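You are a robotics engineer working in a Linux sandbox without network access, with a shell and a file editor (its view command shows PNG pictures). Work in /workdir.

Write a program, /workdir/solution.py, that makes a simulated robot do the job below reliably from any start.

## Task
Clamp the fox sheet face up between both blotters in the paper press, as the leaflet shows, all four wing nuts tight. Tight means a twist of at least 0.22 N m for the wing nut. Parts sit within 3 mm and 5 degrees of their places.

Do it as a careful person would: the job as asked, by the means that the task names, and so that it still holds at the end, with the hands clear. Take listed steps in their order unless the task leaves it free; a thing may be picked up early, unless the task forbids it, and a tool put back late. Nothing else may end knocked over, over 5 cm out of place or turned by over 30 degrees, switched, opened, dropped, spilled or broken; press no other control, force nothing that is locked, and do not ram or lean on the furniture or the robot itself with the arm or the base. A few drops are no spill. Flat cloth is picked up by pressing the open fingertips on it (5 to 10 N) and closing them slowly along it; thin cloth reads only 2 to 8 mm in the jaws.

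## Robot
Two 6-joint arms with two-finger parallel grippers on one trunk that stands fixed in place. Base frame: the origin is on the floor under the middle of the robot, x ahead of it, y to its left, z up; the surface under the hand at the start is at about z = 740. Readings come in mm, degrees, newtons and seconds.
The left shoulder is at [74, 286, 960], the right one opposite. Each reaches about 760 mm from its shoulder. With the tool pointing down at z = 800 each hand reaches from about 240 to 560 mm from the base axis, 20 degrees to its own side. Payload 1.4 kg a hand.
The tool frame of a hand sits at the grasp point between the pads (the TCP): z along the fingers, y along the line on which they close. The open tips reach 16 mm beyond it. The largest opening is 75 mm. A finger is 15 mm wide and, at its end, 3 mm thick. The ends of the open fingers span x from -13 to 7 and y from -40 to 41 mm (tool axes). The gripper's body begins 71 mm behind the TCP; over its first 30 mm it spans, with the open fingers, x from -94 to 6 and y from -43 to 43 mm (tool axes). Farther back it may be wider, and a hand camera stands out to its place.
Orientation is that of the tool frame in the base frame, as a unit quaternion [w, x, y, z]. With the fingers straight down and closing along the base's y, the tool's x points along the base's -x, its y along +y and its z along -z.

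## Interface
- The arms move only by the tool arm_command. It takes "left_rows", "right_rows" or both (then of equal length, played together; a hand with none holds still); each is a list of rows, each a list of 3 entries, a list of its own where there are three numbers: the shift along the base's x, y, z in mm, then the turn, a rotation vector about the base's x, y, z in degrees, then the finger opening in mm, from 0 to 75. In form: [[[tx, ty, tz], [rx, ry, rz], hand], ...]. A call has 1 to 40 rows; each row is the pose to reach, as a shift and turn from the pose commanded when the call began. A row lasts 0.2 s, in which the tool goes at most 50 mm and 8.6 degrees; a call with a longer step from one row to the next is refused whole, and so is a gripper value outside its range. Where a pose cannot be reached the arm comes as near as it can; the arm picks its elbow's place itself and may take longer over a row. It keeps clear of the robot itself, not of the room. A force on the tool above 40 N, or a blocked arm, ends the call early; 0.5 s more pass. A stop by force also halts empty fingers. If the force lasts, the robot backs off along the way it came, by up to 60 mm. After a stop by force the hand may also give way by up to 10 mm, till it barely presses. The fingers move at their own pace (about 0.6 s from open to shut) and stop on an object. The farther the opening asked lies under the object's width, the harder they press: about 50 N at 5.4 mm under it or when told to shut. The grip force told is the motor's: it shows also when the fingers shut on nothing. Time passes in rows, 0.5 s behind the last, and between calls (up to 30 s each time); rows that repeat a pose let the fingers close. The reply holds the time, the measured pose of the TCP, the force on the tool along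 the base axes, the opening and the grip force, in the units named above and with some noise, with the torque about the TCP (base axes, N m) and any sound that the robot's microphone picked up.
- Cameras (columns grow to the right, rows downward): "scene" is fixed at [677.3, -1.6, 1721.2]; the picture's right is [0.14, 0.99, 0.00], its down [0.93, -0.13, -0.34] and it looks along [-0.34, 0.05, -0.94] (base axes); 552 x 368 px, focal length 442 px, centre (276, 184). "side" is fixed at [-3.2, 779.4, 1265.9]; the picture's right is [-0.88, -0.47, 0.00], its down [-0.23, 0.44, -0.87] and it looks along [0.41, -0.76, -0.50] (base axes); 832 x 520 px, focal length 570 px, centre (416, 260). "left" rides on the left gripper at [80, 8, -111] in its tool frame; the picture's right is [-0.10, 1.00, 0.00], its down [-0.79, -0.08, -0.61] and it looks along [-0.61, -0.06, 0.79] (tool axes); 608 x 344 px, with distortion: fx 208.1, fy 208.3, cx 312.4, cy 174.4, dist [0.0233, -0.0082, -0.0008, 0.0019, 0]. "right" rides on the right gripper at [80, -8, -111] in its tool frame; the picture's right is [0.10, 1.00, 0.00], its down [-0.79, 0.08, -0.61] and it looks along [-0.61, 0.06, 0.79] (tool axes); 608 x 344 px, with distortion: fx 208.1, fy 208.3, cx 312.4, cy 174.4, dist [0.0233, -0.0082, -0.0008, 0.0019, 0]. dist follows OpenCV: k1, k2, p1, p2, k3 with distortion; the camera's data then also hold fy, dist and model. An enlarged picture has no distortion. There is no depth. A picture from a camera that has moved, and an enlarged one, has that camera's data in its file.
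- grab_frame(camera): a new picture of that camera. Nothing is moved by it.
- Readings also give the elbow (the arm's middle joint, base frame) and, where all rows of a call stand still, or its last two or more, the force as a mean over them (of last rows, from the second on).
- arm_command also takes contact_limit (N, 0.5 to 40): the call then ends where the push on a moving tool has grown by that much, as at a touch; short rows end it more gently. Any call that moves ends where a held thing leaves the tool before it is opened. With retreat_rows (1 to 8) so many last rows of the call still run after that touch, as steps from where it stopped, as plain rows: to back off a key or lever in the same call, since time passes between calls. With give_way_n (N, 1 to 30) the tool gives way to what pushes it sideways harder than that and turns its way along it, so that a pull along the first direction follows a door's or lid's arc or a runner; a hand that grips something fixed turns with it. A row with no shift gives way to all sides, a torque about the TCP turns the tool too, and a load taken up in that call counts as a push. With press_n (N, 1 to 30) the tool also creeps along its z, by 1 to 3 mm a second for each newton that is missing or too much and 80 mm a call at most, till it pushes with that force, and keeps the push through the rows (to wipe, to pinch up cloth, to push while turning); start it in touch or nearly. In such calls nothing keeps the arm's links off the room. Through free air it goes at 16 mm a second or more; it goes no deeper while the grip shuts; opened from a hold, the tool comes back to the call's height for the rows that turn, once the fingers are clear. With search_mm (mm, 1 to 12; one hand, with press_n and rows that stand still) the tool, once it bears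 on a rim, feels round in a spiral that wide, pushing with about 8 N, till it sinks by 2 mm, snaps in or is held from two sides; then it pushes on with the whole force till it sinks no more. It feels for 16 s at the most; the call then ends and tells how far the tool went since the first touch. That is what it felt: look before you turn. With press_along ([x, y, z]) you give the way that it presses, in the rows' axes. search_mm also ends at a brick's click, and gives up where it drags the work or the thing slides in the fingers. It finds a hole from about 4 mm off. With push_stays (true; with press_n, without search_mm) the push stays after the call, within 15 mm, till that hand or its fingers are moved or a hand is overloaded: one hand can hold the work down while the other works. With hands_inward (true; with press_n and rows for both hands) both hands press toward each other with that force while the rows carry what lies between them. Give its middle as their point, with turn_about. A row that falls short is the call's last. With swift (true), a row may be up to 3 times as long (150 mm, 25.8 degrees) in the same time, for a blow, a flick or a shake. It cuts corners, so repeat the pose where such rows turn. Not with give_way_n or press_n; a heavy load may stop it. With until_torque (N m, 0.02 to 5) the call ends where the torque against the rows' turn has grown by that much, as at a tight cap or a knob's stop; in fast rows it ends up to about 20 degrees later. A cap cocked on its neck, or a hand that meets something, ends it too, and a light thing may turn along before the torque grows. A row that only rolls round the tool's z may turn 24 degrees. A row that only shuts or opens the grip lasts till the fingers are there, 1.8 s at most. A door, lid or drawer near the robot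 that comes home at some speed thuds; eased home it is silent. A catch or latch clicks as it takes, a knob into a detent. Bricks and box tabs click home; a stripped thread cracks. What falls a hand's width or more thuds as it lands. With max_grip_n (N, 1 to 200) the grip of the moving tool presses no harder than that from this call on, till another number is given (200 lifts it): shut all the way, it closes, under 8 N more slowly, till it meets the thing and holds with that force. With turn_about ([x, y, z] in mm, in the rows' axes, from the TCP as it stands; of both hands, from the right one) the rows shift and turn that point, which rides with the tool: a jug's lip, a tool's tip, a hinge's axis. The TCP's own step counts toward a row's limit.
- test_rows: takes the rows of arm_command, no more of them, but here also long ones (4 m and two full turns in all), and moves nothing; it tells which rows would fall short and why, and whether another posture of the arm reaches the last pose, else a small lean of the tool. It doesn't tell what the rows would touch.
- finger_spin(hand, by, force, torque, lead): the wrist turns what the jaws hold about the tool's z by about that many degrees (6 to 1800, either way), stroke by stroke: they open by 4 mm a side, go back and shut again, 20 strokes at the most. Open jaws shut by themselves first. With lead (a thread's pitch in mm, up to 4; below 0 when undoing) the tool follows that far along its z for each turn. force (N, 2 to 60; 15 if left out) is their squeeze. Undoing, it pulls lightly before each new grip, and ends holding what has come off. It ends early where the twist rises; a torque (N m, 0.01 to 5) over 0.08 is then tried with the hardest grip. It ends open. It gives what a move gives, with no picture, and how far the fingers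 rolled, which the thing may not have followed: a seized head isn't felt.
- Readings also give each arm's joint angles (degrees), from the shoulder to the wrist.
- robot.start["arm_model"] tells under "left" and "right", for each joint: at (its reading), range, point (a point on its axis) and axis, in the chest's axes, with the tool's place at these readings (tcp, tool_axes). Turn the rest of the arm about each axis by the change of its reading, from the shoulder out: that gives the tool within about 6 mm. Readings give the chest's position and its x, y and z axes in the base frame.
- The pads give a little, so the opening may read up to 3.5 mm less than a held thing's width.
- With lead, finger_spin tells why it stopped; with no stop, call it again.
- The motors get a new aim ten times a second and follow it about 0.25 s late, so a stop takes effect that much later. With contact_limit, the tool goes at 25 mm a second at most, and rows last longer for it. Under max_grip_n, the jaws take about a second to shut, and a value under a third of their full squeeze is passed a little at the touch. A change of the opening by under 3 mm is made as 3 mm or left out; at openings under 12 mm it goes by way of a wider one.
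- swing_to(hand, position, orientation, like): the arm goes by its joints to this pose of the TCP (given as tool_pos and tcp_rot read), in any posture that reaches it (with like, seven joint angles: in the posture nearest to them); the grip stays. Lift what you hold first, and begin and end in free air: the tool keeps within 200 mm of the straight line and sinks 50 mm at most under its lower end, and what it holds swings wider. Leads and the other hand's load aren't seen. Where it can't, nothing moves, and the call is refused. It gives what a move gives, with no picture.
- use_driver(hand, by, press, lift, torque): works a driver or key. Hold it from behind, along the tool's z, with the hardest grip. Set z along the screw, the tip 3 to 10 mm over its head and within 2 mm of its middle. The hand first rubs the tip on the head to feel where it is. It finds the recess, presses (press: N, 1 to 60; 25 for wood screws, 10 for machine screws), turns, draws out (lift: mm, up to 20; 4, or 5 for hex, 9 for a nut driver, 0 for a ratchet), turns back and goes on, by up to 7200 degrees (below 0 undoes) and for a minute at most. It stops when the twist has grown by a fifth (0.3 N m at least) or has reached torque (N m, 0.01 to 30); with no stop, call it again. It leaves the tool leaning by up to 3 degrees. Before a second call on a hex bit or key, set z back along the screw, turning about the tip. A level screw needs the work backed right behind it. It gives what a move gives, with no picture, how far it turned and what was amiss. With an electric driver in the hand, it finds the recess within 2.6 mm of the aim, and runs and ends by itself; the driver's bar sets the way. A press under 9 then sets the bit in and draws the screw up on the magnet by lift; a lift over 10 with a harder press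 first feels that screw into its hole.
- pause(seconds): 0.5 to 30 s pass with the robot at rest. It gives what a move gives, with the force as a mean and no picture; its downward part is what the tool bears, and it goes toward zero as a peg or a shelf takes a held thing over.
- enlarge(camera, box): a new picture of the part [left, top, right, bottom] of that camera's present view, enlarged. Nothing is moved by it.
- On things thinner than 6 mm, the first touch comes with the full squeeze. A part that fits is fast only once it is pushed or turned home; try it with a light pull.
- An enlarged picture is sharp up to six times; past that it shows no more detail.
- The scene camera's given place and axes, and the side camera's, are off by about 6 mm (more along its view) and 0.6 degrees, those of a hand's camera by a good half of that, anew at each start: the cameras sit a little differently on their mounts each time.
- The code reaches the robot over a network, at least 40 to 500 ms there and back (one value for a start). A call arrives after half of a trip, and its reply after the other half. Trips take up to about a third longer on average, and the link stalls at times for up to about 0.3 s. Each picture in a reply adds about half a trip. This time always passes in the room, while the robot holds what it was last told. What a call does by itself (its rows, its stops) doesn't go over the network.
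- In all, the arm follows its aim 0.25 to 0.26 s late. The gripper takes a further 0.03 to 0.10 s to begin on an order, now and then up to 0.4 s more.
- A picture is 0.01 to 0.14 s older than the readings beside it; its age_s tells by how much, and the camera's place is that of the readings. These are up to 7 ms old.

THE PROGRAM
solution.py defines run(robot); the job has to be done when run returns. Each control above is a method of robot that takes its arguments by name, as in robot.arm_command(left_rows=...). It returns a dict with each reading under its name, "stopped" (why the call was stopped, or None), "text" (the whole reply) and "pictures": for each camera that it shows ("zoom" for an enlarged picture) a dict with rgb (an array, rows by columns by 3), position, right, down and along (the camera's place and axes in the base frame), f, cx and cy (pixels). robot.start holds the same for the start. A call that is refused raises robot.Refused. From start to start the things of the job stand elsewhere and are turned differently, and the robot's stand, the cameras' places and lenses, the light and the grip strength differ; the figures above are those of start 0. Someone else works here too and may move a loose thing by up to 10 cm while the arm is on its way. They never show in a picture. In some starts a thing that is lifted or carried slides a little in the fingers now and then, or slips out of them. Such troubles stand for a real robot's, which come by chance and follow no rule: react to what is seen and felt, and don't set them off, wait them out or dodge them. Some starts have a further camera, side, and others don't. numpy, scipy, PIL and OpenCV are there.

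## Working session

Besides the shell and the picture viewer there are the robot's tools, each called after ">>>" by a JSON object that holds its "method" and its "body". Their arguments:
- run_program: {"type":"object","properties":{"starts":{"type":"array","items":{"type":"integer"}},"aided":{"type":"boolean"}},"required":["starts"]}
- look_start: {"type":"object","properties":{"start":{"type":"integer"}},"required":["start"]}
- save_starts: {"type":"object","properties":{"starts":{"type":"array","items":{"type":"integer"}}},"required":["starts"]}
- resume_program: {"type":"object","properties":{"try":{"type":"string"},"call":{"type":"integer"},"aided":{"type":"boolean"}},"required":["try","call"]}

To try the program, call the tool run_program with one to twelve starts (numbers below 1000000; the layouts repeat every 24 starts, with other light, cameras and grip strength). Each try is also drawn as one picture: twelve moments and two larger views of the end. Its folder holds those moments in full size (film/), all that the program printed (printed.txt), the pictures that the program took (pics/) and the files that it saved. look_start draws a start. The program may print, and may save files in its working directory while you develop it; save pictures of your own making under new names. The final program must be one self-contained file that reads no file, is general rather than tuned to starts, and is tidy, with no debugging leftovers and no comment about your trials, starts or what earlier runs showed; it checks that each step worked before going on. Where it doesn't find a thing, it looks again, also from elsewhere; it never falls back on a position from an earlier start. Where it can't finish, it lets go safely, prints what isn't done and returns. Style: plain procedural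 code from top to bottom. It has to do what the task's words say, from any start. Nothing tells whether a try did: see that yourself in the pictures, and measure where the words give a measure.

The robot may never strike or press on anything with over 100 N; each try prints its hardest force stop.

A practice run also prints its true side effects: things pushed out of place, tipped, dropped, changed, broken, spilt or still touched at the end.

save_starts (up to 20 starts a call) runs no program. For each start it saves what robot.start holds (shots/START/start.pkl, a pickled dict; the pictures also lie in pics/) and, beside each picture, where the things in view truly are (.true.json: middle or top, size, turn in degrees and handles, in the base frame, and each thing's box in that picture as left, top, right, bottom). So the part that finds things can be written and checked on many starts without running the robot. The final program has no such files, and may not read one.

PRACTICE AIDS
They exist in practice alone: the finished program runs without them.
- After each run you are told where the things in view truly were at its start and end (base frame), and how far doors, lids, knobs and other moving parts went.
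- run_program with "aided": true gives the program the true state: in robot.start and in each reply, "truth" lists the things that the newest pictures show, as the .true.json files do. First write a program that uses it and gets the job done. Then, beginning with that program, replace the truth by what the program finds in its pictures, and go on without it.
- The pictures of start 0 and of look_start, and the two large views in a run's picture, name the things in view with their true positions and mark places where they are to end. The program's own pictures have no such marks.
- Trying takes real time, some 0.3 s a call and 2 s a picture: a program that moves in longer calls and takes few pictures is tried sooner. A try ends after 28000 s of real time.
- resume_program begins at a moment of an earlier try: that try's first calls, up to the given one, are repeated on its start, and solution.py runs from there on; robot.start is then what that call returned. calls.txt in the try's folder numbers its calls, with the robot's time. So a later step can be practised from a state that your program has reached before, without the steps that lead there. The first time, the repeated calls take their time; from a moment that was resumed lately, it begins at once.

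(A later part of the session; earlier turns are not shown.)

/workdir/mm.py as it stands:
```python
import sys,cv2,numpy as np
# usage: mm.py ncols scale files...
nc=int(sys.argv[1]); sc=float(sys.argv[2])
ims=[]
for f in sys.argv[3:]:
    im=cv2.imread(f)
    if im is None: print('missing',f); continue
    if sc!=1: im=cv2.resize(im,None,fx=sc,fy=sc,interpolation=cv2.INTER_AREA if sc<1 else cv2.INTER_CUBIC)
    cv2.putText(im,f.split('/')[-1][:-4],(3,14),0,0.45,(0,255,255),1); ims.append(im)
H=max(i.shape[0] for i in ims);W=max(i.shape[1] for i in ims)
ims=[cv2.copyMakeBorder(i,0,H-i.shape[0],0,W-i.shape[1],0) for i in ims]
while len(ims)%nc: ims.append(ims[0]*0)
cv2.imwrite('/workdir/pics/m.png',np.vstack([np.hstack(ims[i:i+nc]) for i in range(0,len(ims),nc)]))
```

```bash
cd /workdir; d=runs/046_start56; ls $d/dbg/06[0-9]*.jpg $d/dbg/07[0-9]*.jpg | tr '\n' ' '; sed -n '/#172\]/,/#216\]/p' $d/log.txt | cut -c1-200; python3 mm.py 3 0.9 $d/dbg/061_held.jpg $d/dbg/063_held.jpg $d/dbg/064_laid.jpg $d/dbg/065_laid.jpg $d/dbg/050_held.jpg $d/dbg/051_laid.jpg
```

```text
runs/046_start56/dbg/060_sheet.jpg runs/046_start56/dbg/061_held.jpg runs/046_start56/dbg/062_base.jpg runs/046_start56/dbg/063_held.jpg runs/046_start56/dbg/064_laid.jpg runs/046_start56/dbg/065_laid.jpg runs/046_start56/dbg/066_base.jpg runs/046_start56/dbg/067_base.jpg runs/046_start56/dbg/068_plate.jpg runs/046_start56/dbg/069_small.jpg runs/046_start56/dbg/070_small.jpg runs/046_start56/dbg/071_small.jpg runs/046_start56/dbg/072_small.jpg runs/046_start56/dbg/073_small.jpg runs/046_start56/dbg/074_small.jpg runs/046_start56/dbg/075_small.jpg runs/046_start56/dbg/076_small.jpg runs/046_start56/dbg/077_laid.jpg runs/046_start56/dbg/078_laid.jpg runs/046_start56/dbg/079_laid.jpg [222 #172] PLAN right 36 [-0.59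 -0.81 -0.  ]
[225 #174] 061_held [-2.58  1.55 -0.   -1.05  0.26  0.27] 1.00
[225 #175] 062_base [ 0.01 -0.53 -0.   -0.    0.    0.11] 0.94
[230 #179] settle gave up [-0.77  0.17  0.28  0.13  0.37  0.31]
[230 #180] 063_held [-0.84 -0.53 -0.   -0.06  0.29  0.11] 0.98
[233 #181] touch [-1.14 -0.11  1.22 -0.07  0.21  0.11] [ 0.6  0.2 -0.8]
[243 #185] TRUE [558.0, 200.0] -90.00 [('otter', [0.0, 1.0, -5.0], -1.0, 0), ('otter', [5.0, -27.0, -2.0], 2.0, 0), ('sheet', [1.0, -14.0, -4.0], 0.0, 0)]
[243 #185] snapshot laid2
[243 #186] 064_laid 2 [-1.85  0.45  0.  ] 0.50 120
[243 #186] slide with left [-50.  17.] 0.12 [ 0.  0. -1.] [-1.85  0.45  0.  ]
[251 #189] bear -0.64 [ 1.  -0.1  2.1]
[252 #191] 065_laid 2 [4.   4.4  2.04] 0.20 61
[252 #191] TROUBLE stack_sheets Trouble('a sheet is not on the base')
[252 #191] snapshot trouble191
[265 #201] 066_base [562. 458. 762.] 0.00
[265 #202] 067_base [550. 204. 762.] 0.75
[265 #204] 068_plate [562. 458. 762.] 0.85
[265 #206] 069_small [402. 584.] 0.76 [402.3  588.01 752.02] 1.02 0.94
[265 #207] 070_small [372. 440.] 0.63 [372.66 442.46 752.26] 1.56 0.98
[265 #208] 071_small [478. 330.] 0.52 [479.77 332.27 752.13] 0.14 0.87
[265 #209] 072_small [384. 282.] 0.47 [386.17 283.66 752.18] 0.42 0.84
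[265 #211] 073_small [400.  58.] 0.66 [392.89  49.01 755.96] 87.93 0.86
[265 #212] 074_small [406. -32.] 0.61 [394.81 -33.71 755.73] 88.10 0.94
[265 #213] 075_small [ 420. -144.] 0.60 [ 419.78 -142.61  747.88] 0.17 0.98
[265 #214] 076_small [420. -84.] 0.60 [419.57 -80.61 747.94] 0.93 0.99
[265 #215] 077_laid 2 [ -2.3 -19.7   1.8] 0.93 120
[265 #215] slide with left [ 0. 34.] 0.26 [ 0.14 -0.02 -0.99] [ -2.3 -19.7   1.8]
[279 #218] bear 0.21 [1.6 0.5 3.8]
[280 #220] 078_laid 2 [ -1.3  -19.55   1.89] 0.84 63
[282 #222] 079_laid 2 [ -1.15 -18.7    1.89] 0.86 65
[284 #224] 080_laid 2 [ -0.6  -14.55   1.71] 0.85 69
[285 #226] 081_laid 2 [  0.   -11.     1.62] 0.84 77
[287 #228] 082_laid 2 [ 1.4  -7.15  1.2 ] 0.78 82
[288 #230] 083_laid 2 [ 2.4  -4.15  0.  ] 0.66 85
[289 #232] 084_laid 2 [ 2.55 -4.   -0.27] 0.81 85
[291 #234] 085_laid 2 [ 3.1  -4.3  -0.18] 0.76 87
[292 #236] 086_laid 2 [ 3.1  -4.3  -0.36] 0.79 87
[293 #238] 087_laid 2 [ 3.4  -4.3  -0.45] 0.67 88
[295 #240] 088_laid 2 [ 3.25 -4.3  -0.54] 0.67 88
[296 #242] 089_laid 2 [ 4.1  -4.3  -0.63] 0.67 88
[297 #244] 090_laid 2 [ 4.1  -4.3  -0.96] 0.63 89
[299 #246] 091_laid 2 [ 3.55 -4.3  -1.05] 0.56 88
[300 #248] 092_laid 2 [ 2.4  -4.3  -0.87] 0.50 89
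[301 #250] 093_laid 2 [-1.45 -4.3  -0.54] 0.60 88
[303 #252] 094_laid 2 [-2.   -4.3  -0.45] 0.62 89
[304 #254] 095_laid 2 [-2.   -4.3  -0.45] 0.60 89
[305 #256] 096_laid 2 [-2.   -4.3  -0.36] 0.62 90
[307 #258] 097_laid 2 [-1.7  -4.3  -0.45] 0.62 89
[308 #260] 098_laid 2 [-1.25 -4.15 -0.63] 0.60 90
[309 #262] 099_laid 2 [-1.1  -4.15 -0.72] 0.62 89
[311 #264] 100_laid 2 [-1.25 -4.15 -0.57] 0.62 91
[312 #266] 101_laid 2 [-1.25 -4.15 -0.66] 0.61 90
[313 #268] 102_laid 2 [-1.25 -4.15 -0.66] 0.60 91
[315 #270] 103_laid 2 [-1.25 -4.15 -0.66] 0.62 90
[316 #272] 104_laid 2 [-1.25 -4.15 -0.66] 0.64 90
[317 #274] 105_laid 2 [-1.25 -4.15 -0.66] 0.64 90
[319 #276] 106_laid 2 [-1.25 -4.15 -0.66] 0.66 91
[320 #278] 107_laid 2 [-1.25 -4.15 -0.66] 0.66 91
[321 #279] slid [19.7, 18.8, 14.6, 11.0, 6.9, 3.7, 3.5, 3.7, 3.7, 3.6, 3.6, 3.5, 3.5, 3.5, 3.7, 4.4, 4.5, 4.5, 4.5, 4.5, 4.2, 4.2, 4.2, 4.2, 4.2, 4.2, 4.2, 4.2, 4.2, 4.2] [-1.25 -4.15 -0.66]
[328 #283] TRUE [558.0, 200.0] -90.00 [('otter', [0.0, 1.0, -5.0], -1.0, 0), ('otter', [-2.0, 36.0, -2.0], -16.0, 0), ('sheet', [2.0, -14.0, -4.0], -1.0, 0)]
[328 #284] 108_laid 2 [-1.25 -4.15 -0.66] 0.50 120
[328 #284] slide with left [ 0. 34.] 1.20 [ 0.14 -0.02 -0.99] [-1.25 -4.15 -0.66]
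[337 #287] bear -0.09 [-0.3  0.2  3.2]
[338 #289] 109_laid 2 [-1.5  -4.3  -0.51] 0.60 84
[340 #291] 110_laid 2 [-1.5 -4.3 -0.6] 0.61 85
[341 #293] 111_laid 2 [-1.35 -4.3  -0.6 ] 0.62 84
[343 #295] 112_laid 2 [-1.35 -4.3  -0.6 ] 0.61 87
[344 #297] 113_laid 2 [-1.2  -4.15 -0.6 ] 0.62 87
[345 #299] 114_laid 2 [-1.05 -4.15 -0.69] 0.60 88
[347 #301] 115_laid 2 [-1.2 -4.3 -0.6] 0.63 88
[348 #303] 116_laid 2 [-1.2  -4.15 -0.6 ] 0.61 89
[349 #305] 117_laid 2 [-1.2  -4.15 -0.6 ] 0.63 88
[351 #307] 118_laid 2 [-1.2  -4.15 -0.6 ] 0.62 90
[352 #309] 119_laid 2 [-1.2  -4.15 -0.6 ] 0.62 89
[353 #311] 120_laid 2 [-1.2  -4.15 -0.6 ] 0.62 90
[355 #313] 121_laid 2 [-1.2  -4.15 -0.6 ] 0.63 90
[356 #315] 122_laid 2 [-1.2  -4.15 -0.6 ] 0.64 90
[357 #317] 123_laid 2 [-1.2  -4.15 -0.6 ] 0.64 91
[359 #319] 124_laid 2 [-1.2  -4.15 -0.6 ] 0.65 90
[360 #321] 125_laid 2 [-1.2  -4.15 -0.6 ] 0.65 91
[361 #323] 126_laid 2 [-1.35 -4.15 -0.6 ] 0.66 92
[363 #325] 127_laid 2 [-1.35 -4.15 -0.6 ] 0.67 91
[364 #327] 128_laid 2 [-1.35 -4.15 -0.6 ] 0.68 92
[365 #329] 129_laid 2 [-1.35 -4.15 -0.6 ] 0.69 92
[367 #331] 130_laid 2 [-1.35 -4.15 -0.6 ] 0.70 92
[368 #333] 131_laid 2 [-1.35 -4.15 -0.6 ] 0.71 92
[369 #335] 132_laid 2 [-1.35 -4.15 -0.6 ] 0.72 93
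[371 #337] 133_laid 2 [-1.35 -4.15 -0.6 ] 0.72 93
[372 #339] 134_laid 2 [-1.35 -4.15 -0.6 ] 0.70 95
[373 #341] 135_laid 2 [-1.35 -4.15 -0.6 ] 0.71 96
[375 #343] 136_laid 2 [-1.35 -4.15 -0.6 ] 0.70 98
[376 #345] 137_laid 2 [-1.35 -4.15 -0.6 ] 0.70 99
[377 #347] 138_laid 2 [-1.35 -4.15 -0.6 ] 0.69 101
[379 #348] slid [4.5, 4.4, 4.4, 4.4, 4.2, 4.2, 4.4, 4.2, 4.2, 4.2, 4.2, 4.2, 4.2, 4.2, 4.2, 4.2, 4.2, 4.3, 4.3, 4.3, 4.3, 4.3, 4.3, 4.3, 4.3, 4.3, 4.3, 4.3, 4.3, 4.3] [-1.35 -4.15 -0.6 ]
[386 #352] TRUE [558.0, 200.0] -90.00 [('otter', [0.0, 1.0, -5.0], -1.0, 0), ('otter', [-4.0, 61.0, -3.0], -32.0, 2), ('sheet', [2.0, -14.0, -4.0], -1.0, 0)]
[386 #353] 139_laid 2 [-1.35 -4.15 -0.6 ] 0.58 120
[386 #353] slide with left [ 0. 34.] 1.20 [ 0.14 -0.02 -0.99] [-1.35 -4.15 -0.6 ]
[394 #356] bear 0.01 [0.3 0.5 2.3]
[396 #358] 140_laid 2 [-1.35 -4.15 -0.6 ] 0.69 84
[397 #360] 141_laid 2 [-1.5  -4.15 -0.6 ] 0.69 84
[398 #362] 142_laid 2 [-1.35 -4.15 -0.6 ] 0.68 84
[400 #364] 143_laid 2 [-1.35 -4.15 -0.6 ] 0.67 85
[401 #366] 144_laid 2 [-1.35 -4.15 -0.6 ] 0.68 86
[402 #368] 145_laid 2 [-1.35 -4.15 -0.51] 0.68 87
[404 #370] 146_laid 2 [-1.35 -4.15 -0.51] 0.67 87
[405 #372] 147_laid 2 [-1.35 -4.15 -0.51] 0.69 88
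[406 #374] 148_laid 2 [-1.35 -4.15 -0.51] 0.69 88
[408 #376] 149_laid 2 [-1.35 -4.15 -0.51] 0.70 89
[409 #378] 150_laid 2 [-1.35 -4.15 -0.51] 0.69 90
[410 #380] 151_laid 2 [-1.35 -4.15 -0.51] 0.69 89
[412 #382] 152_laid 2 [-1.35 -4.15 -0.51] 0.69 91
[413 #384] 153_laid 2 [-1.35 -4.15 -0.51] 0.69 91
[414 #386] 154_laid 2 [-1.35 -4.15 -0.51] 0.69 90
[416 #388] 155_laid 2 [-1.35 -4.15 -0.51] 0.69 91
[417 #390] 156_laid 2 [-1.35 -4.15 -0.6 ] 0.69 92
[418 #392] 157_laid 2 [-1.35 -4.15 -0.51] 0.71 91
[420 #394] 158_laid 2 [-1.35 -4.15 -0.6 ] 0.70 92
[421 #396] 159_laid 2 [-1.35 -4.15 -0.6 ] 0.71 91
[422 #398] 160_laid 2 [-1.35 -4.15 -0.6 ] 0.71 93
[424 #400] 161_laid 2 [-1.35 -4.15 -0.6 ] 0.71 93
[425 #402] 162_laid 2 [-1.35 -4.15 -0.6 ] 0.71 93
[426 #404] 163_laid 2 [-1.35 -4.15 -0.6 ] 0.70 94
[428 #406] 164_laid 2 [-1.35 -4.15 -0.6 ] 0.71 93
[429 #408] 165_laid 2 [-1.35 -4.15 -0.6 ] 0.73 93
[430 #410] 166_laid 2 [-1.35 -4.15 -0.6 ] 0.71 97
[432 #412] 167_laid 2 [-1.35 -4.15 -0.6 ] 0.69 100
[433 #414] 168_laid 2 [-1.35 -4.15 -0.6 ] 0.69 101
[434 #416] 169_laid 2 [-1.35 -4.15 -0.51] 0.69 102
[436 #417] slid [4.3, 4.3, 4.3, 4.3, 4.3, 4.3, 4.3, 4.3, 4.3, 4.3, 4.3, 4.3, 4.3, 4.3, 4.3, 4.3, 4.3, 4.3, 4.3, 4.3, 4.3, 4.3, 4.3, 4.3, 4.3, 4.3, 4.3, 4.3, 4.3, 4.3] [-1.35 -4.15 -0.51]
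[442 #421] TRUE [558.0, 200.0] -90.00 [('otter', [0.0, 1.0, -5.0], -1.0, 0), ('otter', [-2.0, 63.0, -3.0], -33.0, 2), ('sheet', [2.0, -14.0, -4.0], -1.0, 0)]
[442 #422] 170_laid 2 [-1.35 -4.15 -0.6 ] 0.57 120
[442 #422] slide with left [ 0. 34.] 1.20 [ 0.14 -0.02 -0.99] [-1.35 -4.15 -0.6 ]
[451 #425] bear 0.02 [-0.4  0.2  3.1]
[453 #427] 171_laid 2 [-1.5  -4.15 -0.6 ] 0.70 83
[454 #429] 172_laid 2 [-1.35 -4.15 -0.6 ] 0.69 84
[455 #431] 173_laid 2 [-1.35 -4.15 -0.6 ] 0.70 84
[457 #433] 174_laid 2 [-1.35 -4.15 -0.6 ] 0.70 85
[458 #435] 175_laid 2 [-1.35 -4.15 -0.6 ] 0.70 87
[459 #437] 176_laid 2 [-1.35 -4.15 -0.51] 0.69 87
[460 #439] 177_laid 2 [-1.35 -4.15 -0.6 ] 0.68 88
[462 #441] 178_laid 2 [-1.35 -4.15 -0.6 ] 0.71 88
[463 #443] 179_laid 2 [-1.35 -4.15 -0.6 ] 0.70 90
[464 #445] 180_laid 2 [-1.35 -4.15 -0.6 ] 0.70 89
[466 #447] 181_laid 2 [-1.35 -4.15 -0.6 ] 0.70 89
[467 #449] 182_laid 2 [-1.35 -4.15 -0.6 ] 0.70 90
[468 #451] 183_laid 2 [-1.35 -4.15 -0.6 ] 0.70 90
[470 #453] 184_laid 2 [-1.35 -4.15 -0.6 ] 0.69 91
[471 #455] 185_laid 2 [-1.35 -4.15 -0.6 ] 0.69 91
[472 #457] 186_laid 2 [-1.35 -4.15 -0.6 ] 0.69 91
[474 #459] 187_laid 2 [-1.35 -4.15 -0.6 ] 0.70 91
[475 #461] 188_laid 2 [-1.35 -4.15 -0.6 ] 0.70 92
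[476 #463] 189_laid 2 [-1.35 -4.15 -0.6 ] 0.70 91
[478 #465] 190_laid 2 [-1.35 -4.15 -0.6 ] 0.69 92
[479 #467] 191_laid 2 [-1.35 -4.15 -0.6 ] 0.69 93
[480 #469] 192_laid 2 [-1.35 -4.15 -0.6 ] 0.70 93
[482 #471] 193_laid 2 [-1.35 -4.15 -0.6 ] 0.70 93
[483 #473] 194_laid 2 [-1.35 -4.15 -0.6 ] 0.71 93
[484 #475] 195_laid 2 [-1.35 -4.15 -0.6 ] 0.70 94
[486 #477] 196_laid 2 [-1.35 -4.15 -0.6 ] 0.71 95
[487 #479] 197_laid 2 [-1.35 -4.15 -0.69] 0.69 95
[488 #481] 198_laid 2 [-1.35 -4.15 -0.6 ] 0.69 100
[490 #483] 199_laid 2 [-1.35 -4.15 -0.6 ] 0.69 99
[491 #485] 200_laid 2 [-1.35 -4.15 -0.6 ] 0.67 102
[492 #486] slid [4.3, 4.3, 4.3, 4.3, 4.3, 4.3, 4.3, 4.3, 4.3, 4.3, 4.3, 4.3, 4.3, 4.3, 4.3, 4.3, 4.3, 4.3, 4.3, 4.3, 4.3, 4.3, 4.3, 4.3, 4.3, 4.3, 4.3, 4.3, 4.3, 4.3] [-1.35 -4.15 -0.6 ]
[499 #490] TRUE [558.0, 200.0] -90.00 [('otter', [0.0, 1.0, -5.0], -1.0, 0), ('otter', [-1.0, 64.0, -3.0], -35.0, 3), ('sheet', [2.0, -14.0, -4.0], -1.0, 0)]
[499 #491] 201_laid 2 [-1.35 -4.15 -0.6 ] 0.56 120
[499 #491] slide with left [ 0. 34.] 1.20 [ 0.14 -0.02 -0.99] [-1.35 -4.15 -0.6 ]
[508 #494] bear -0.06 [-2.2 -0.1  2.4]
[509 #496] 202_laid 2 [-1.5  -4.15 -0.6 ] 0.68 85
[511 #498] 203_laid 2 [-1.35 -4.15 -0.6 ] 0.68 86
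[512 #500] 204_laid 2 [-1.35 -4.15 -0.6 ] 0.67 86
[513 #502] 205_laid 2 [-1.35 -4.15 -0.6 ] 0.69 88
[515 #504] 206_laid 2 [-1.35 -4.15 -0.6 ] 0.67 87
[516 #506] 207_laid 2 [-1.35 -4.15 -0.6 ] 0.68 88
[517 #508] 208_laid 2 [-1.35 -4.15 -0.6 ] 0.68 90
[519 #510] 209_laid 2 [-1.35 -4.15 -0.6 ] 0.67 90
[520 #512] 210_laid 2 [-1.35 -4.15 -0.6 ] 0.69 90
[521 #514] 211_laid 2 [-1.35 -4.15 -0.6 ] 0.68 91
[523 #516] 212_laid 2 [-1.35 -4.15 -0.6 ] 0.68 91
[524 #518] 213_laid 2 [-1.35 -4.15 -0.6 ] 0.68 91
[525 #520] 214_laid 2 [-1.35 -4.15 -0.6 ] 0.70 91
[526 #522] 215_laid 2 [-1.35 -4.15 -0.6 ] 0.69 91
[528 #524] 216_laid 2 [-1.35 -4.15 -0.6 ] 0.69 92
[529 #526] 217_laid 2 [-1.5 -4.  -0.6] 0.70 92
[530 #528] 218_laid 2 [-1.35 -4.   -0.6 ] 0.71 92
[532 #530] 219_laid 2 [-1.5 -4.  -0.6] 0.69 93
[533 #532] 220_laid 2 [-1.35 -4.   -0.6 ] 0.70 93
[534 #534] 221_laid 2 [-1.5 -4.  -0.6] 0.69 94
[536 #536] 222_laid 2 [-1.35 -4.   -0.6 ] 0.71 94
[537 #538] 223_laid 2 [-1.35 -4.   -0.69] 0.69 92
[538 #540] 224_laid 2 [-1.35 -4.   -0.6 ] 0.71 94
[540 #542] 225_laid 2 [-1.35 -4.   -0.6 ] 0.69 95
[541 #544] 226_laid 2 [-1.35 -4.   -0.6 ] 0.71 96
[542 #546] 227_laid 2 [-1.35 -4.   -0.6 ] 0.67 100
[544 #548] 228_laid 2 [-1.35 -4.   -0.6 ] 0.67 100
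[545 #550] 229_laid 2 [-1.35 -4.   -0.6 ] 0.66 101
[546 #552] 230_laid 2 [-1.35 -4.   -0.6 ] 0.68 102
[548 #554] 231_laid 2 [-1.35 -4.   -0.6 ] 0.67 103
[549 #555] slid [4.3, 4.3, 4.3, 4.3, 4.3, 4.3, 4.3, 4.3, 4.3, 4.3, 4.3, 4.3, 4.3, 4.3, 4.3, 4.2, 4.1, 4.2, 4.1, 4.2, 4.1, 4.1, 4.1, 4.1, 4.1, 4.1, 4.1, 4.1, 4.1, 4.1] [-1.35 -4.   -0.6 ]
[556 #559] TRUE [558.0, 200.0] -90.00 [('otter', [0.0, 1.0, -5.0], -1.0, 0), ('otter', [1.0, 64.0, -3.0], -36.0, 3), ('sheet', [2.0, -14.0, -4.0], -1.0, 0)]
[556 #560] 232_laid 2 [-1.35 -4.   -0.6 ] 0.57 120
[556 #560] slide with left [ 0. 34.] 1.20 [ 0.14 -0.02 -0.99] [-1.35 -4.   -0.6 ]
[565 #563] bear 0.02 [-0.3 -0.1  1.7]
[566 #565] 233_laid 2 [-1.5 -4.  -0.6] 0.68 86
[568 #567] 234_laid 2 [-1.35 -4.15 -0.6 ] 0.70 86
[569 #569] 235_laid 2 [-1.35 -4.   -0.6 ] 0.68 87
[570 #571] 236_laid 2 [-1.5 -4.  -0.6] 0.67 89
[572 #573] 237_laid 2 [-1.35 -4.   -0.6 ] 0.67 89
[573 #575] 238_laid 2 [-1.35 -4.   -0.6 ] 0.67 91
[574 #577] 239_laid 2 [-1.35 -4.   -0.6 ] 0.67 89
[576 #579] 240_laid 2 [-1.35 -4.   -0.6 ] 0.67 91
[577 #581] 241_laid 2 [-1.35 -4.   -0.6 ] 0.67 90
[578 #583] 242_laid 2 [-1.35 -4.   -0.6 ] 0.67 92
[580 #585] 243_laid 2 [-1.35 -4.   -0.6 ] 0.66 92
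[581 #587] 244_laid 2 [-1.35 -4.   -0.6 ] 0.67 92
[582 #589] 245_laid 2 [-1.35 -4.   -0.6 ] 0.68 92
[584 #591] 246_laid 2 [-1.35 -4.   -0.6 ] 0.67 93
[585 #593] 247_laid 2 [-1.35 -4.   -0.6 ] 0.67 93
[586 #595] 248_laid 2 [-1.5 -4.  -0.6] 0.68 94
[588 #597] 249_laid 2 [-1.35 -4.   -0.6 ] 0.68 93
[589 #599] 250_laid 2 [-1.35 -4.   -0.6 ] 0.68 94
[590 #601] 251_laid 2 [-1.35 -4.   -0.6 ] 0.68 95
[592 #603] 252_laid 2 [-1.35 -4.   -0.6 ] 0.69 96
[593 #605] 253_laid 2 [-1.35 -4.   -0.69] 0.69 95
[594 #607] 254_laid 2 [-1.35 -4.   -0.6 ] 0.70 96
[596 #609] 255_laid 2 [-1.35 -4.   -0.69] 0.71 96
[597 #611] 256_laid 2 [-1.35 -4.   -0.6 ] 0.71 96
[599 #613] 257_laid 2 [-1.35 -4.   -0.6 ] 0.70 97
[600 #615] 258_laid 2 [-1.35 -4.   -0.6 ] 0.69 97
[602 #617] 259_laid 2 [-1.35 -4.   -0.6 ] 0.67 100
[603 #619] 260_laid 2 [-1.35 -4.   -0.6 ] 0.67 101
[604 #621] 261_laid 2 [-1.35 -4.   -0.6 ] 0.67 101
[606 #623] 262_laid 2 [-1.35 -4.   -0.6 ] 0.66 103
[607 #624] slid [4.2, 4.3, 4.1, 4.2, 4.1, 4.1, 4.1, 4.1, 4.1, 4.1, 4.1, 4.1, 4.1, 4.1, 4.1, 4.2, 4.1, 4.1, 4.1, 4.1, 4.1, 4.1, 4.1, 4.1, 4.1, 4.1, 4.1, 4.1, 4.1, 4.1] [-1.35 -4.   -0.6 ]
[614 #628] TRUE [558.0, 200.0] -90.00 [('otter', [0.0, 1.0, -5.0], -1.0, 0), ('otter', [3.0, 65.0, -3.0], -37.0, 3), ('sheet', [2.0, -14.0, -4.0], -1.0, 0)]
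[614 #629] 263_laid 2 [-1.35 -4.   -0.6 ] 0.56 120
[614 #629] slide with left [ 0. 34.] 1.20 [ 0.14 -0.02 -0.99] [-1.35 -4.   -0.6 ]
[622 #632] bear 0.11 [0.6 0.3 4.4]
[624 #634] 264_laid 2 [-1.5 -4.  -0.6] 0.68 86
[625 #636] 265_laid 2 [-1.35 -4.   -0.6 ] 0.69 87
[627 #638] 266_laid 2 [-1.5 -4.  -0.6] 0.68 88
[628 #640] 267_laid 2 [-1.35 -4.   -0.6 ] 0.68 90
[630 #642] 268_laid 2 [-1.35 -4.   -0.6 ] 0.68 90
[631 #644] 269_laid 2 [-1.35 -4.   -0.6 ] 0.68 90
[632 #646] 270_laid 2 [-1.35 -4.15 -0.6 ] 0.67 92
[634 #648] 271_laid 2 [-1.35 -4.15 -0.6 ] 0.68 91
[635 #650] 272_laid 2 [-1.35 -4.15 -0.6 ] 0.67 92
[636 #652] 273_laid 2 [-1.35 -4.15 -0.6 ] 0.67 92
< truncated lines 249-926 >
...59_small [406. -32.] 0.63 [394.91 -33.49 755.81] 88.11 0.88
[1512 #1530] 560_small [420. -84.] 0.60 [419.64 -80.28 747.92] 0.79 0.99
[1512 #1531] 561_small [ 420. -144.] 0.60 [ 419.91 -142.29  747.91] 0.16 0.98
[1512 #1531] WASHER left [394.07 450.8  752.25] 340 11 0 -31.61
[1525 #1533] 562_look [ 1.02  3.26  1.32  0.93 -0.18 -1.  ] 1.00
[1532 #1540] settle gave up [ 2.52  0.66 11.29  0.39 -1.09 -0.03]
[1532 #1541] 563_look [0.07 0.27 0.75 0.34 0.18 0.63] 0.96
[1534 #1543] bear -1.99 [-3.1 -1.8 13. ]
[1534 #1543] down [-2.32 -0.44 -1.99 -0.27  1.21  0.33] [-3.1 -1.8 13. ]
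[1535 #1544] gap 19.20 22
[1540 #1548] 564_hold [-0.45 -0.   13.85] 0.82 [-0.2   0.03 13.46] 0.83 -0.90 0.84
[1540 #1548] 565_stud [0.26 0.65 0.09] 0.92
[1542 #1549] trim [-0.86  0.39]
[1542 #1550] trim [0.92 0.35]
[1544 #1551] trim [0.95 0.32]
[1545 #1552] trim [0.87 0.64]
[1546 #1553] trim [0.76 0.3 ]
[1547 #1554] trim [0.87 0.35]
[1548 #1555] trim [0.95 0.63]
[1549 #1556] trim [0.76 0.47]
[1550 #1558] 566_hold [-0.48 -0.01 13.85] 0.82 [-0.11  0.02 13.3 ] 0.81 -0.11 0.80
[1550 #1558] 567_stud [-1.07  0.71  0.01] 1.00
[1550 #1558] lined [1.8  0.09] -0.20
[1553 #1561] settle gave up [-0.14 -0.35  3.5   0.09 -0.04 -0.02]
[1553 #1561] trim [1.04 0.47]
[1554 #1562] trim [0.31 0.06]
[1554 #1563] 568_hold [-0.45 -0.01 13.85] 0.80 [-0.18  0.03 13.45] 0.80 -0.40 0.81
[1554 #1563] 569_stud [ 0.78 -0.6   0.03] 0.51
[1554 #1563] lined [-0.5   0.66] -3.26
[1557 #1566] settle gave up [ 2.01  0.04  5.95  0.07 -0.63  0.09]
[1557 #1566] trim [-0.53  0.19]
[1558 #1567] trim [1.27 0.07]
[1559 #1568] trim [1.27 0.09]
[1560 #1569] trim [1.3  1.09]
[1561 #1570] trim [1.2  1.04]
[1562 #1571] trim [1.3  1.03]
[1564 #1572] trim [1.16 1.12]
[1565 #1573] trim [1.11 1.1 ]
[1566 #1575] 570_hold [-0.57  0.02 13.85] 0.52 [-0.38  0.03 13.61] 0.53 0.03 0.54
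[1566 #1575] 571_stud [-2.29 -0.25  0.  ] 0.00
[1566 #1575] TROUBLE put_washers Trouble('a stud is not where it was seen')
[1566 #1575] snapshot trouble1575
[1575 #1581] settle gave up [ 0.35 -0.64  9.59  0.87 -0.3  -0.17]
[1578 #1583] bear 0.06 [-2.2 -0.4 13.1]
[1581 #1586] 572_look [-2.72  4.75  1.82  1.6  -0.56 -1.81] 0.98
[1590 #1594] 573_plate [446. 294. 762.] 0.76
[1590 #1595] 574_census 0 0.03
[1590 #1595] 575_seated [-1.31  0.21 -0.   -0.   -0.   -0.  ] 0.11
[1590 #1596] 576_census 2 0.00
[1590 #1597] 577_census 1 0.00
[1590 #1598] 578_census 3 0.00
[1590 #1598] 579_seated [-0.28  1.06  0.   -0.   -0.    0.  ] 0.06
[1590 #1600] 580_small [366. 194.] 0.63 [358.96 189.42 749.48] 14.12 0.08
[1590 #1601] 581_small [488. 196.] 0.61 [487.83 195.5  752.  ] 0.83 0.01
[1590 #1602] 582_small [434. 196.] 0.60 [433.4  195.18 751.99] 0.34 0.03
[1590 #1603] 583_small [408. 196.] 0.60 [408.25 195.94 751.96] 0.27 0.04
[1590 #1604] 584_small [528. 196.] 0.59 [529.29 197.09 752.02] 0.18 0.04
[1590 #1605] 585_small [394. 450.] 0.58 [395.25 452.89 752.19] 0.44 0.93
[1590 #1606] 586_small [386. 194.] 0.56 [373.07 189.14 751.99] 0.37 0.12
[1590 #1607] 587_small [508. 196.] 0.54 [507.39 196.31 752.05] 0.33 0.06
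[1590 #1608] 588_small [330. 194.] 0.52 [334.11 191.51 743.98] 0.49 -0.05
[1590 #1609] 589_small [554. 350.] 0.41 [548.13 366.4  791.11] 1.41 0.86
[1590 #1611] 590_small [400.  58.] 0.66 [392.99  49.35 755.87] 87.73 0.86
[1590 #1612] 591_small [406. -32.] 0.63 [394.93 -33.45 755.81] 88.01 0.85
[1590 #1613] 592_small [ 420. -144.] 0.60 [ 419.92 -142.3   747.86] 0.04 0.99
[1590 #1614] 593_small [420. -84.] 0.58 [419.69 -80.28 747.94] 0.97 0.99
[1590 #1614] WASHER left [395.25 452.89 752.19] 60 11 0 -31.61
[1602 #1616] 594_look [ 0.95  6.42  2.02  1.51 -0.19 -1.63] 0.93
[1608 #1623] settle gave up [-0.71 -1.31 10.4   0.29  0.37 -0.26]
[1608 #1624] 595_look [-0.11 -1.53  0.35 -0.13  0.44 -0.8 ] 0.82
[1611 #1626] bear -1.92 [-1.2  0.1 12.2]
[1611 #1626] down [ 3.41  4.15 -1.92  0.13 -0.99  0.41] [-1.2  0.1 12.2]
[1612 #1627] gap 19.40 22
[1618 #1631] 596_hold [ 5.71 -0.52 13.84] 0.73 [ 6.85 -0.41 12.22] 0.78 -0.67 0.77
[1618 #1631] 597_stud [-0.32  0.23  0.08] 1.00
[1623 #1635] settle gave up [ 1.01  0.83  8.3   0.04 -0.58  0.05]
[1623 #1635] trim [ 1.07 -0.55]
[1624 #1636] trim [2.23 0.73]
[1625 #1637] trim [3.31 0.58]
[1626 #1638] trim [2.73 0.87]
[1627 #1639] trim [2.23 0.47]
[1628 #1640] trim [2.05 0.52]
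[1629 #1641] trim [2.23 0.55]
[1630 #1642] trim [1.76 0.62]
[1631 #1644] 598_hold [ 5.62 -0.54 13.84] 0.48 [ 5.7  -0.51 13.73] 0.49 0.45 0.49
[1631 #1644] 599_stud [-2.56  1.01  0.  ] 0.00
[1631 #1644] TROUBLE put_washers Trouble('a stud is not where it was seen')
[1631 #1644] snapshot trouble1644
[1641 #1650] settle gave up [-0.88  0.32 10.75  0.51 -0.03  0.23]
[1644 #1652] bear -0.52 [-2.1 -0.7 10.5]
[1647 #1655] 600_look [-2.79  2.03  2.4   0.75 -0.1  -1.89] 0.97
[1656 #1663] 601_plate [446. 294. 762.] 0.79
[1656 #1664] 602_census 0 0.00
[1656 #1664] 603_seated [-0.99  0.46 -0.    0.   -0.    0.  ] 0.10
[1656 #1665] 604_census 2 0.00
[1656 #1666] 605_census 1 0.00
[1656 #1667] 606_census 3 0.00
[1656 #1667] 607_seated [1.91 1.9  0.   0.   0.   0.  ] 0.11
[1656 #1669] 608_small [488. 196.] 0.64 [487.32 195.73 752.03] 0.30 0.02
[1656 #1670] 609_small [514. 198.] 0.63 [512.96 196.59 751.95] 0.34 0.05
[1656 #1671] 610_small [388. 196.] 0.63 [373.54 190.29 751.99] 0.20 0.08
[1656 #1672] 611_small [366. 196.] 0.62 [365.73 195.98 751.97] 5.54 0.15
[1656 #1673] 612_small [432. 196.] 0.61 [441.01 189.68 751.99] 0.00 0.02
[1656 #1674] 613_small [408. 196.] 0.61 [408.57 195.9  752.  ] 0.30 0.04
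[1656 #1675] 614_small [392. 448.] 0.57 [393.98 450.96 752.24] 0.64 0.96
[1656 #1676] 615_small [330. 194.] 0.51 [334.7  193.81 744.07] 0.76 0.01
[1656 #1677] 616_small [462. 196.] 0.50 [461.88 195.73 752.01] 0.17 0.01
[1656 #1678] 617_small [554. 350.] 0.41 [547.94 366.39 791.09] 1.00 0.90
[1656 #1680] 618_small [400.  58.] 0.66 [393.01  49.38 755.82] 87.87 0.89
[1656 #1681] 619_small [406. -32.] 0.64 [394.94 -33.44 755.77] 87.91 0.90
[1656 #1682] 620_small [ 420. -144.] 0.60 [ 419.86 -142.29  747.89] 0.20 0.98
[1656 #1683] 621_small [420. -84.] 0.58 [419.63 -80.22 747.96] 0.77 0.99
[1656 #1683] WASHER left [393.98 450.96 752.24] 40 11 3 -9.46
[1667 #1685] 622_look [ 0.56  4.87  2.31  1.38 -0.05  1.42] 0.97
[1674 #1692] settle gave up [-0.86  0.73 10.39  0.68  0.05 -0.  ]
[1674 #1693] 623_look [ 0.53 -0.24 -0.    0.07  0.11 -0.29] 0.91
[1677 #1695] bear -2.17 [-0.9 -0.6 10.9]
[1677 #1695] down [ 4.29  1.61 -2.17 -0.22 -0.91 -0.  ] [-0.9 -0.6 10.9]
[1678 #1696] gap 19.20 22
[1683 #1700] 624_hold [ 5.45  0.05 13.84] 0.98 [ 5.9   0.09 13.09] 0.98 0.75 0.98
[1683 #1700] 625_stud [-1.09  1.88  0.04] 1.00
[1688 #1704] settle gave up [ 1.39  1.28  7.39  0.12 -0.39  0.19]
[1688 #1704] trim [ 0.46 -1.62]
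[1689 #1705] trim [ 2.61 -1.06]
[1690 #1706] trim [ 3.15 -1.32]
[1691 #1707] trim [ 4.92 -1.35]
[1692 #1708] trim [ 4.52 -1.24]
[1693 #1709] trim [ 4.9  -1.26]
[1694 #1710] trim [ 4.66 -0.83]
[1695 #1711] trim [ 4.3  -1.74]
[1696 #1713] 626_hold [ 5.86  0.03 13.84] 0.58 [ 7.13  0.1  11.3 ] 0.80 1.96 0.77
[1696 #1713] 627_stud [ 3.07 -2.99  0.  ] 0.12
[1696 #1713] TROUBLE put_washers Trouble('a stud is not where it was seen')
[1696 #1713] snapshot trouble1713
[1706 #1719] settle gave up [ 0.12 -1.26  9.35  0.56 -0.06 -0.17]
[1710 #1721] bear 0.25 [-2.4 -0.9 13.5]
[1712 #1724] 628_look [-1.03  4.19  0.81  1.33 -0.1   0.26] 0.99
[1722 #1732] 629_plate [446. 294. 762.] 0.78
[1722 #1733] 630_census 0 0.00
[1722 #1733] 631_seated [-1.02  0.1  -0.   -0.   -0.    0.  ] 0.05
[1722 #1734] 632_census 2 0.00
[1722 #1735] 633_census 1 0.00
[1722 #1736] 634_census 3 0.00
[1722 #1736] 635_seated [-0.06  0.14  0.    0.    0.    0.  ] 0.00
[1722 #1738] 636_small [368. 194.] 0.64 [359.52 189.4  749.47] 15.55 0.03
[1722 #1739] 637_small [488. 196.] 0.62 [474.86 190.61 751.98] 0.12 -0.03
[1722 #1740] 638_small [514. 198.] 0.61 [521.39 192.26 751.96] 0.45 0.01
[1722 #1741] 639_small [404. 196.] 0.60 [403.85 196.01 752.01] 0.28 -0.01
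[1722 #1742] 640_small [394. 450.] 0.59 [394.84 453.22 752.28] 0.67 0.95
[1722 #1743] 641_small [432. 196.] 0.58 [431.87 196.44 752.04] 0.40 0.07
[1722 #1744] 642_small [468. 196.] 0.53 [467.89 195.74 752.03] 0.30 0.05
[1722 #1745] 643_small [330. 194.] 0.53 [329.19 193.83 744.  ] 0.17 0.03
[1722 #1746] 644_small [534. 198.] 0.49 [533.11 198.27 751.99] 0.43 0.04
[1722 #1747] 645_small [554. 348.] 0.36 [547.8  366.4  791.15] 1.22 0.88
[1722 #1749] 646_small [400.  58.] 0.65 [392.96  49.42 755.86] 87.95 0.87
[1722 #1750] 647_small [406. -32.] 0.61 [394.89 -33.42 755.8 ] 87.98 0.86
[1722 #1751] 648_small [ 420. -144.] 0.61 [ 419.9  -142.18  747.93] 0.30 0.98
[1722 #1752] 649_small [420. -82.] 0.59 [419.74 -80.27 747.84] 1.07 0.99
[1722 #1752] WASHER left [394.84 453.22 752.28] 40 11 0 -31.58
[1733 #1754] 650_look [ 0.68  5.15  1.51  1.3  -0.12  2.31] 0.99
[1740 #1761] settle gave up [-0.33 -0.6   9.86  0.64 -0.15 -0.35]
[1740 #1762] 651_look [ 0.4  -0.18  0.82  0.23  0.18  0.09] 0.86
[1743 #1764] bear -2.14 [-1.3 -0.5 11.4]
[1743 #1764] down [ 3.72  2.66 -2.14 -0.06 -0.96  0.25] [-1.3 -0.5 11.4]
[1744 #1765] gap 20.00 22
[1750 #1769] 652_hold [ 5.83  0.17 13.84] 0.77 [ 5.91  0.19 13.72] 0.77 0.75 0.76
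[1750 #1769] 653_stud [-0.4   0.06  0.09] 1.00
[1754 #1773] settle gave up [ 1.36  0.76  6.84  0.19 -0.72 -0.03]
[1754 #1773] trim [ 0.26 -0.59]
[1755 #1774] trim [1.82 0.7 ]
[1756 #1775] trim [3.33 0.27]
[1757 #1776] trim [3.06 0.4 ]
[1758 #1777] trim [3.11 0.4 ]
[1759 #1778] trim [2.39 0.68]
[1760 #1779] trim [1.92 0.62]
[1762 #1780] trim [2.45 0.79]
[1763 #1782] 654_hold [ 6.    0.16 13.84] 0.52 [ 6.59  0.27 12.89] 0.48 0.37 0.50
[1763 #1782] 655_stud [-2.07  2.11  0.  ] 0.00
[1763 #1782] TROUBLE put_washers Trouble('a stud is not where it was seen')
[1763 #1782] snapshot trouble1782
[1772 #1788] settle gave up [ 1.01  0.93  9.07  0.81 -0.42 -0.36]
[1775 #1790] bear -0.64 [-2.3 -1.9 12.5]
[1778 #1793] 656_look [-3.19  2.82  2.39  0.79 -0.29  2.88] 1.00
[1787 #1801] 657_plate [446. 294. 762.] 0.78
[1787 #1802] 658_census 0 0.00
[1787 #1802] 659_seated [ 0.1   1.93  0.   -0.   -0.   -0.  ] 0.14
[1787 #1803] 660_census 2 0.00
[1787 #1804] 661_census 1 0.00
[1787 #1805] 662_census 3 0.00
[1787 #1805] 663_seated [ 1.43  0.77  0.    0.   -0.    0.  ] 0.02
[1787 #1807] 664_small [488. 196.] 0.65 [487.87 195.77 752.01] 0.45 0.04
[1787 #1808] 665_small [366. 194.] 0.64 [365.78 194.01 751.99] 2.51 0.14
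[1787 #1809] 666_small [514. 198.] 0.62 [512.32 196.79 751.97] 0.23 0.05
[1787 #1810] 667_small [404. 196.] 0.59 [405.01 196.   752.02] 0.71 0.02
[1787 #1811] 668_small [432. 196.] 0.59 [429.8  190.48 752.  ] 0.93 -0.03
[1787 #1812] 669_small [392. 448.] 0.59 [392.76 451.32 752.23] 0.75 0.97
[1787 #1813] 670_small [330. 194.] 0.53 [328.22 193.86 744.08] 0.39 0.06
[1787 #1814] 671_small [468. 196.] 0.51 [460.41 190.88 752.  ] 0.12 -0.05
[1787 #1815] 672_small [534. 198.] 0.50 [545.78 192.03 752.  ] 0.45 0.04
[1787 #1816] 673_small [554. 348.] 0.36 [547.76 366.61 791.17] 1.04 0.88
[1787 #1818] 674_small [400.  58.] 0.66 [392.99  49.41 755.89] 87.80 0.85
[1787 #1819] 675_small [406. -32.] 0.61 [394.87 -33.4  755.8 ] 88.06 0.87
[1787 #1820] 676_small [ 420. -144.] 0.60 [ 419.93 -142.15  747.91] 0.45 0.98
[1787 #1821] 677_small [420. -82.] 0.59 [419.71 -80.23 747.89] 0.91 0.99
[1787 #1821] WASHER left [547.76 366.61 791.17] 340 11 3 10.54
[1800 #1823] 678_look [ 1.72  1.15  0.91  0.56 -0.05  0.35] 0.89
[1806 #1830] settle gave up [ 2.03  1.01  7.7   0.31 -0.87 -0.03]
[1806 #1831] 679_look [ 0.08 -0.83  0.52  0.44 -0.13 -0.7 ] 0.87
[1809 #1833] bear -3.37 [0.2 0.4 7.9]
[1809 #1833] down [ 0.69  0.78 -3.37 -0.01  0.    0.35] [0.2 0.4 7.9]
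[1810 #1834] gap 20.50 22
[1815 #1838] 680_hold [ 0.56 -0.01 13.84] 1.00 [ 0.79  0.01 13.46] 1.00 -0.85 0.96
[1815 #1838] 681_stud [0.48 1.7  0.09] 1.00
[1819 #1842] settle gave up [-0.72  1.36  6.16  0.61  0.39 -0.23]
[1819 #1842] trim [ 2.48 -1.79]
[1820 #1843] trim [ 2.62 -1.92]
[1821 #1844] trim [ 2.9  -1.09]
[1822 #1845] trim [ 2.48 -0.59]
[1824 #1846] trim [ 2.54 -1.24]
[1824 #1847] trim [ 2.34 -0.6 ]
[1826 #1848] trim [ 1.72 -0.91]
[1827 #1849] trim [ 1.39 -0.25]
[1828 #1851] 682_hold [ 0.53 -0.06 13.84] 1.00 [ 0.9  -0.01 13.26] 1.00 -0.47 1.00
[1828 #1851] 683_stud [-3.25 -0.72 -0.06] 1.00
[1828 #1851] lined [ 4.07 -0.18] -0.65
[1831 #1854] settle gave up [-2.49  0.94  6.42  0.81  0.49 -0.32]
[1831 #1854] trim [ 4.38 -1.4 ]
[1832 #1855] trim [ 4.92 -1.45]
[1833 #1856] trim [ 4.43 -0.59]
[1834 #1857] trim [ 3.39 -0.81]
[1835 #1858] trim [ 1.36 -0.37]
[1836 #1859] trim [ 2.31 -0.52]
[1838 #1860] trim [ 2.94 -0.53]
[1839 #1861] trim [ 3.85 -0.74]
[1840 #1863] 684_hold [ 0.59  0.04 13.84] 0.62 [ 1.46  0.04 12.53] 0.69 0.26 0.64
[1840 #1863] 685_stud [ 4.09  1.52 -0.  ] 0.04
[1840 #1863] TROUBLE put_washers Trouble('a stud is not where it was seen')
[1840 #1863] snapshot trouble1863
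[1849 #1869] settle gave up [ 1.1   0.7   9.3   0.36 -0.31  0.1 ]
[1852 #1871] bear -1.64 [-2.5  0.9 10.9]
[1855 #1874] 686_look [ 1.68  3.8   1.79  0.25 -0.85 -0.31] 0.92
[1866 #1882] 687_plate [446. 294. 762.] 0.76
[1866 #1883] 688_census 0 0.12
[1866 #1883] 689_seated [ 1.34  2.83  0.    0.    0.   -0.  ] 0.07
[1866 #1884] 690_census 2 0.00
[1866 #1885] 691_census 1 0.00
[1866 #1886] 692_census 3 0.00
[1866 #1886] 693_seated [ 0.36  0.59  0.    0.   -0.    0.  ] 0.01
[1866 #1888] 694_small [512. 198.] 0.62 [511.74 197.85 751.98] 0.26 0.05
[1866 #1889] 695_small [360. 196.] 0.62 [374.29 192.52 744.02] 4.74 0.09
[1866 #1890] 696_small [392. 448.] 0.59 [392.69 451.33 752.25] 0.58 0.95
[1866 #1891] 697_small [442. 196.] 0.53 [445.   193.26 752.  ] 0.52 -0.05
[1866 #1892] 698_small [394. 136.] 0.52 [395.11 137.28 751.99] 0.58 0.86
[1866 #1894] 699_small [400.  58.] 0.66 [392.87  49.51 755.85] 87.87 0.89
[1866 #1895] 700_small [406. -32.] 0.63 [394.79 -33.11 756.16] 88.17 0.99
[1866 #1896] 701_small [ 420. -144.] 0.60 [ 419.8  -142.19  747.91] 0.16 0.98
[1866 #1897] 702_small [420. -82.] 0.59 [419.65 -80.24 747.84] 0.91 0.99
[1866 #1897] WASHER left [395.11 137.28 751.99] 20 0 0 -71.44
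[1877 #1899] 703_look [-0.72 -0.77  0.39 -0.67 -0.17  2.41] 0.95
[1883 #1906] settle gave up [-1.06  1.24 10.53  0.6  -0.06 -0.13]
[1883 #1907] 704_look [ 0.77  0.05  0.55  0.12 -0.31  1.08] 0.83
[1886 #1909] bear -2.48 [-0.5  1.1 11. ]
[1886 #1909] down [ 0.21 -1.56 -2.48 -0.67 -0.08 -0.55] [-0.5  1.1 11. ]
[1887 #1910] gap 20.20 22
[1894 #1914] 705_hold [ 0.43 -0.07 13.  ] 0.92 [ 0.59 -0.06 12.77] 0.92 0.13 0.92
[1894 #1914] 706_stud [-0.4  -0.22 -0.1 ] 0.95
[1898 #1918] settle gave up [ 2.24  0.56  8.98 -0.32 -0.87  0.06]
[1898 #1918] trim [ 0.11 -0.31]
[1898 #1919] 707_hold [ 0.47 -0.04 13.  ] 0.83 [ 0.65 -0.02 12.75] 0.82 0.09 0.81
[1898 #1919] 708_stud [-0.07 -0.35 -0.  ] 0.24
[1898 #1919] TROUBLE put_washers Trouble('a stud is not where it was seen')
[1898 #1919] snapshot trouble1919
[1908 #1925] settle gave up [ 0.8   0.32  8.83  0.55 -0.42 -0.16]
[1911 #1927] bear -1.35 [0.  0.3 9.2]
[1914 #1930] 709_look [ 1.23  5.17  2.23  0.15 -1.94  0.91] 0.90
```

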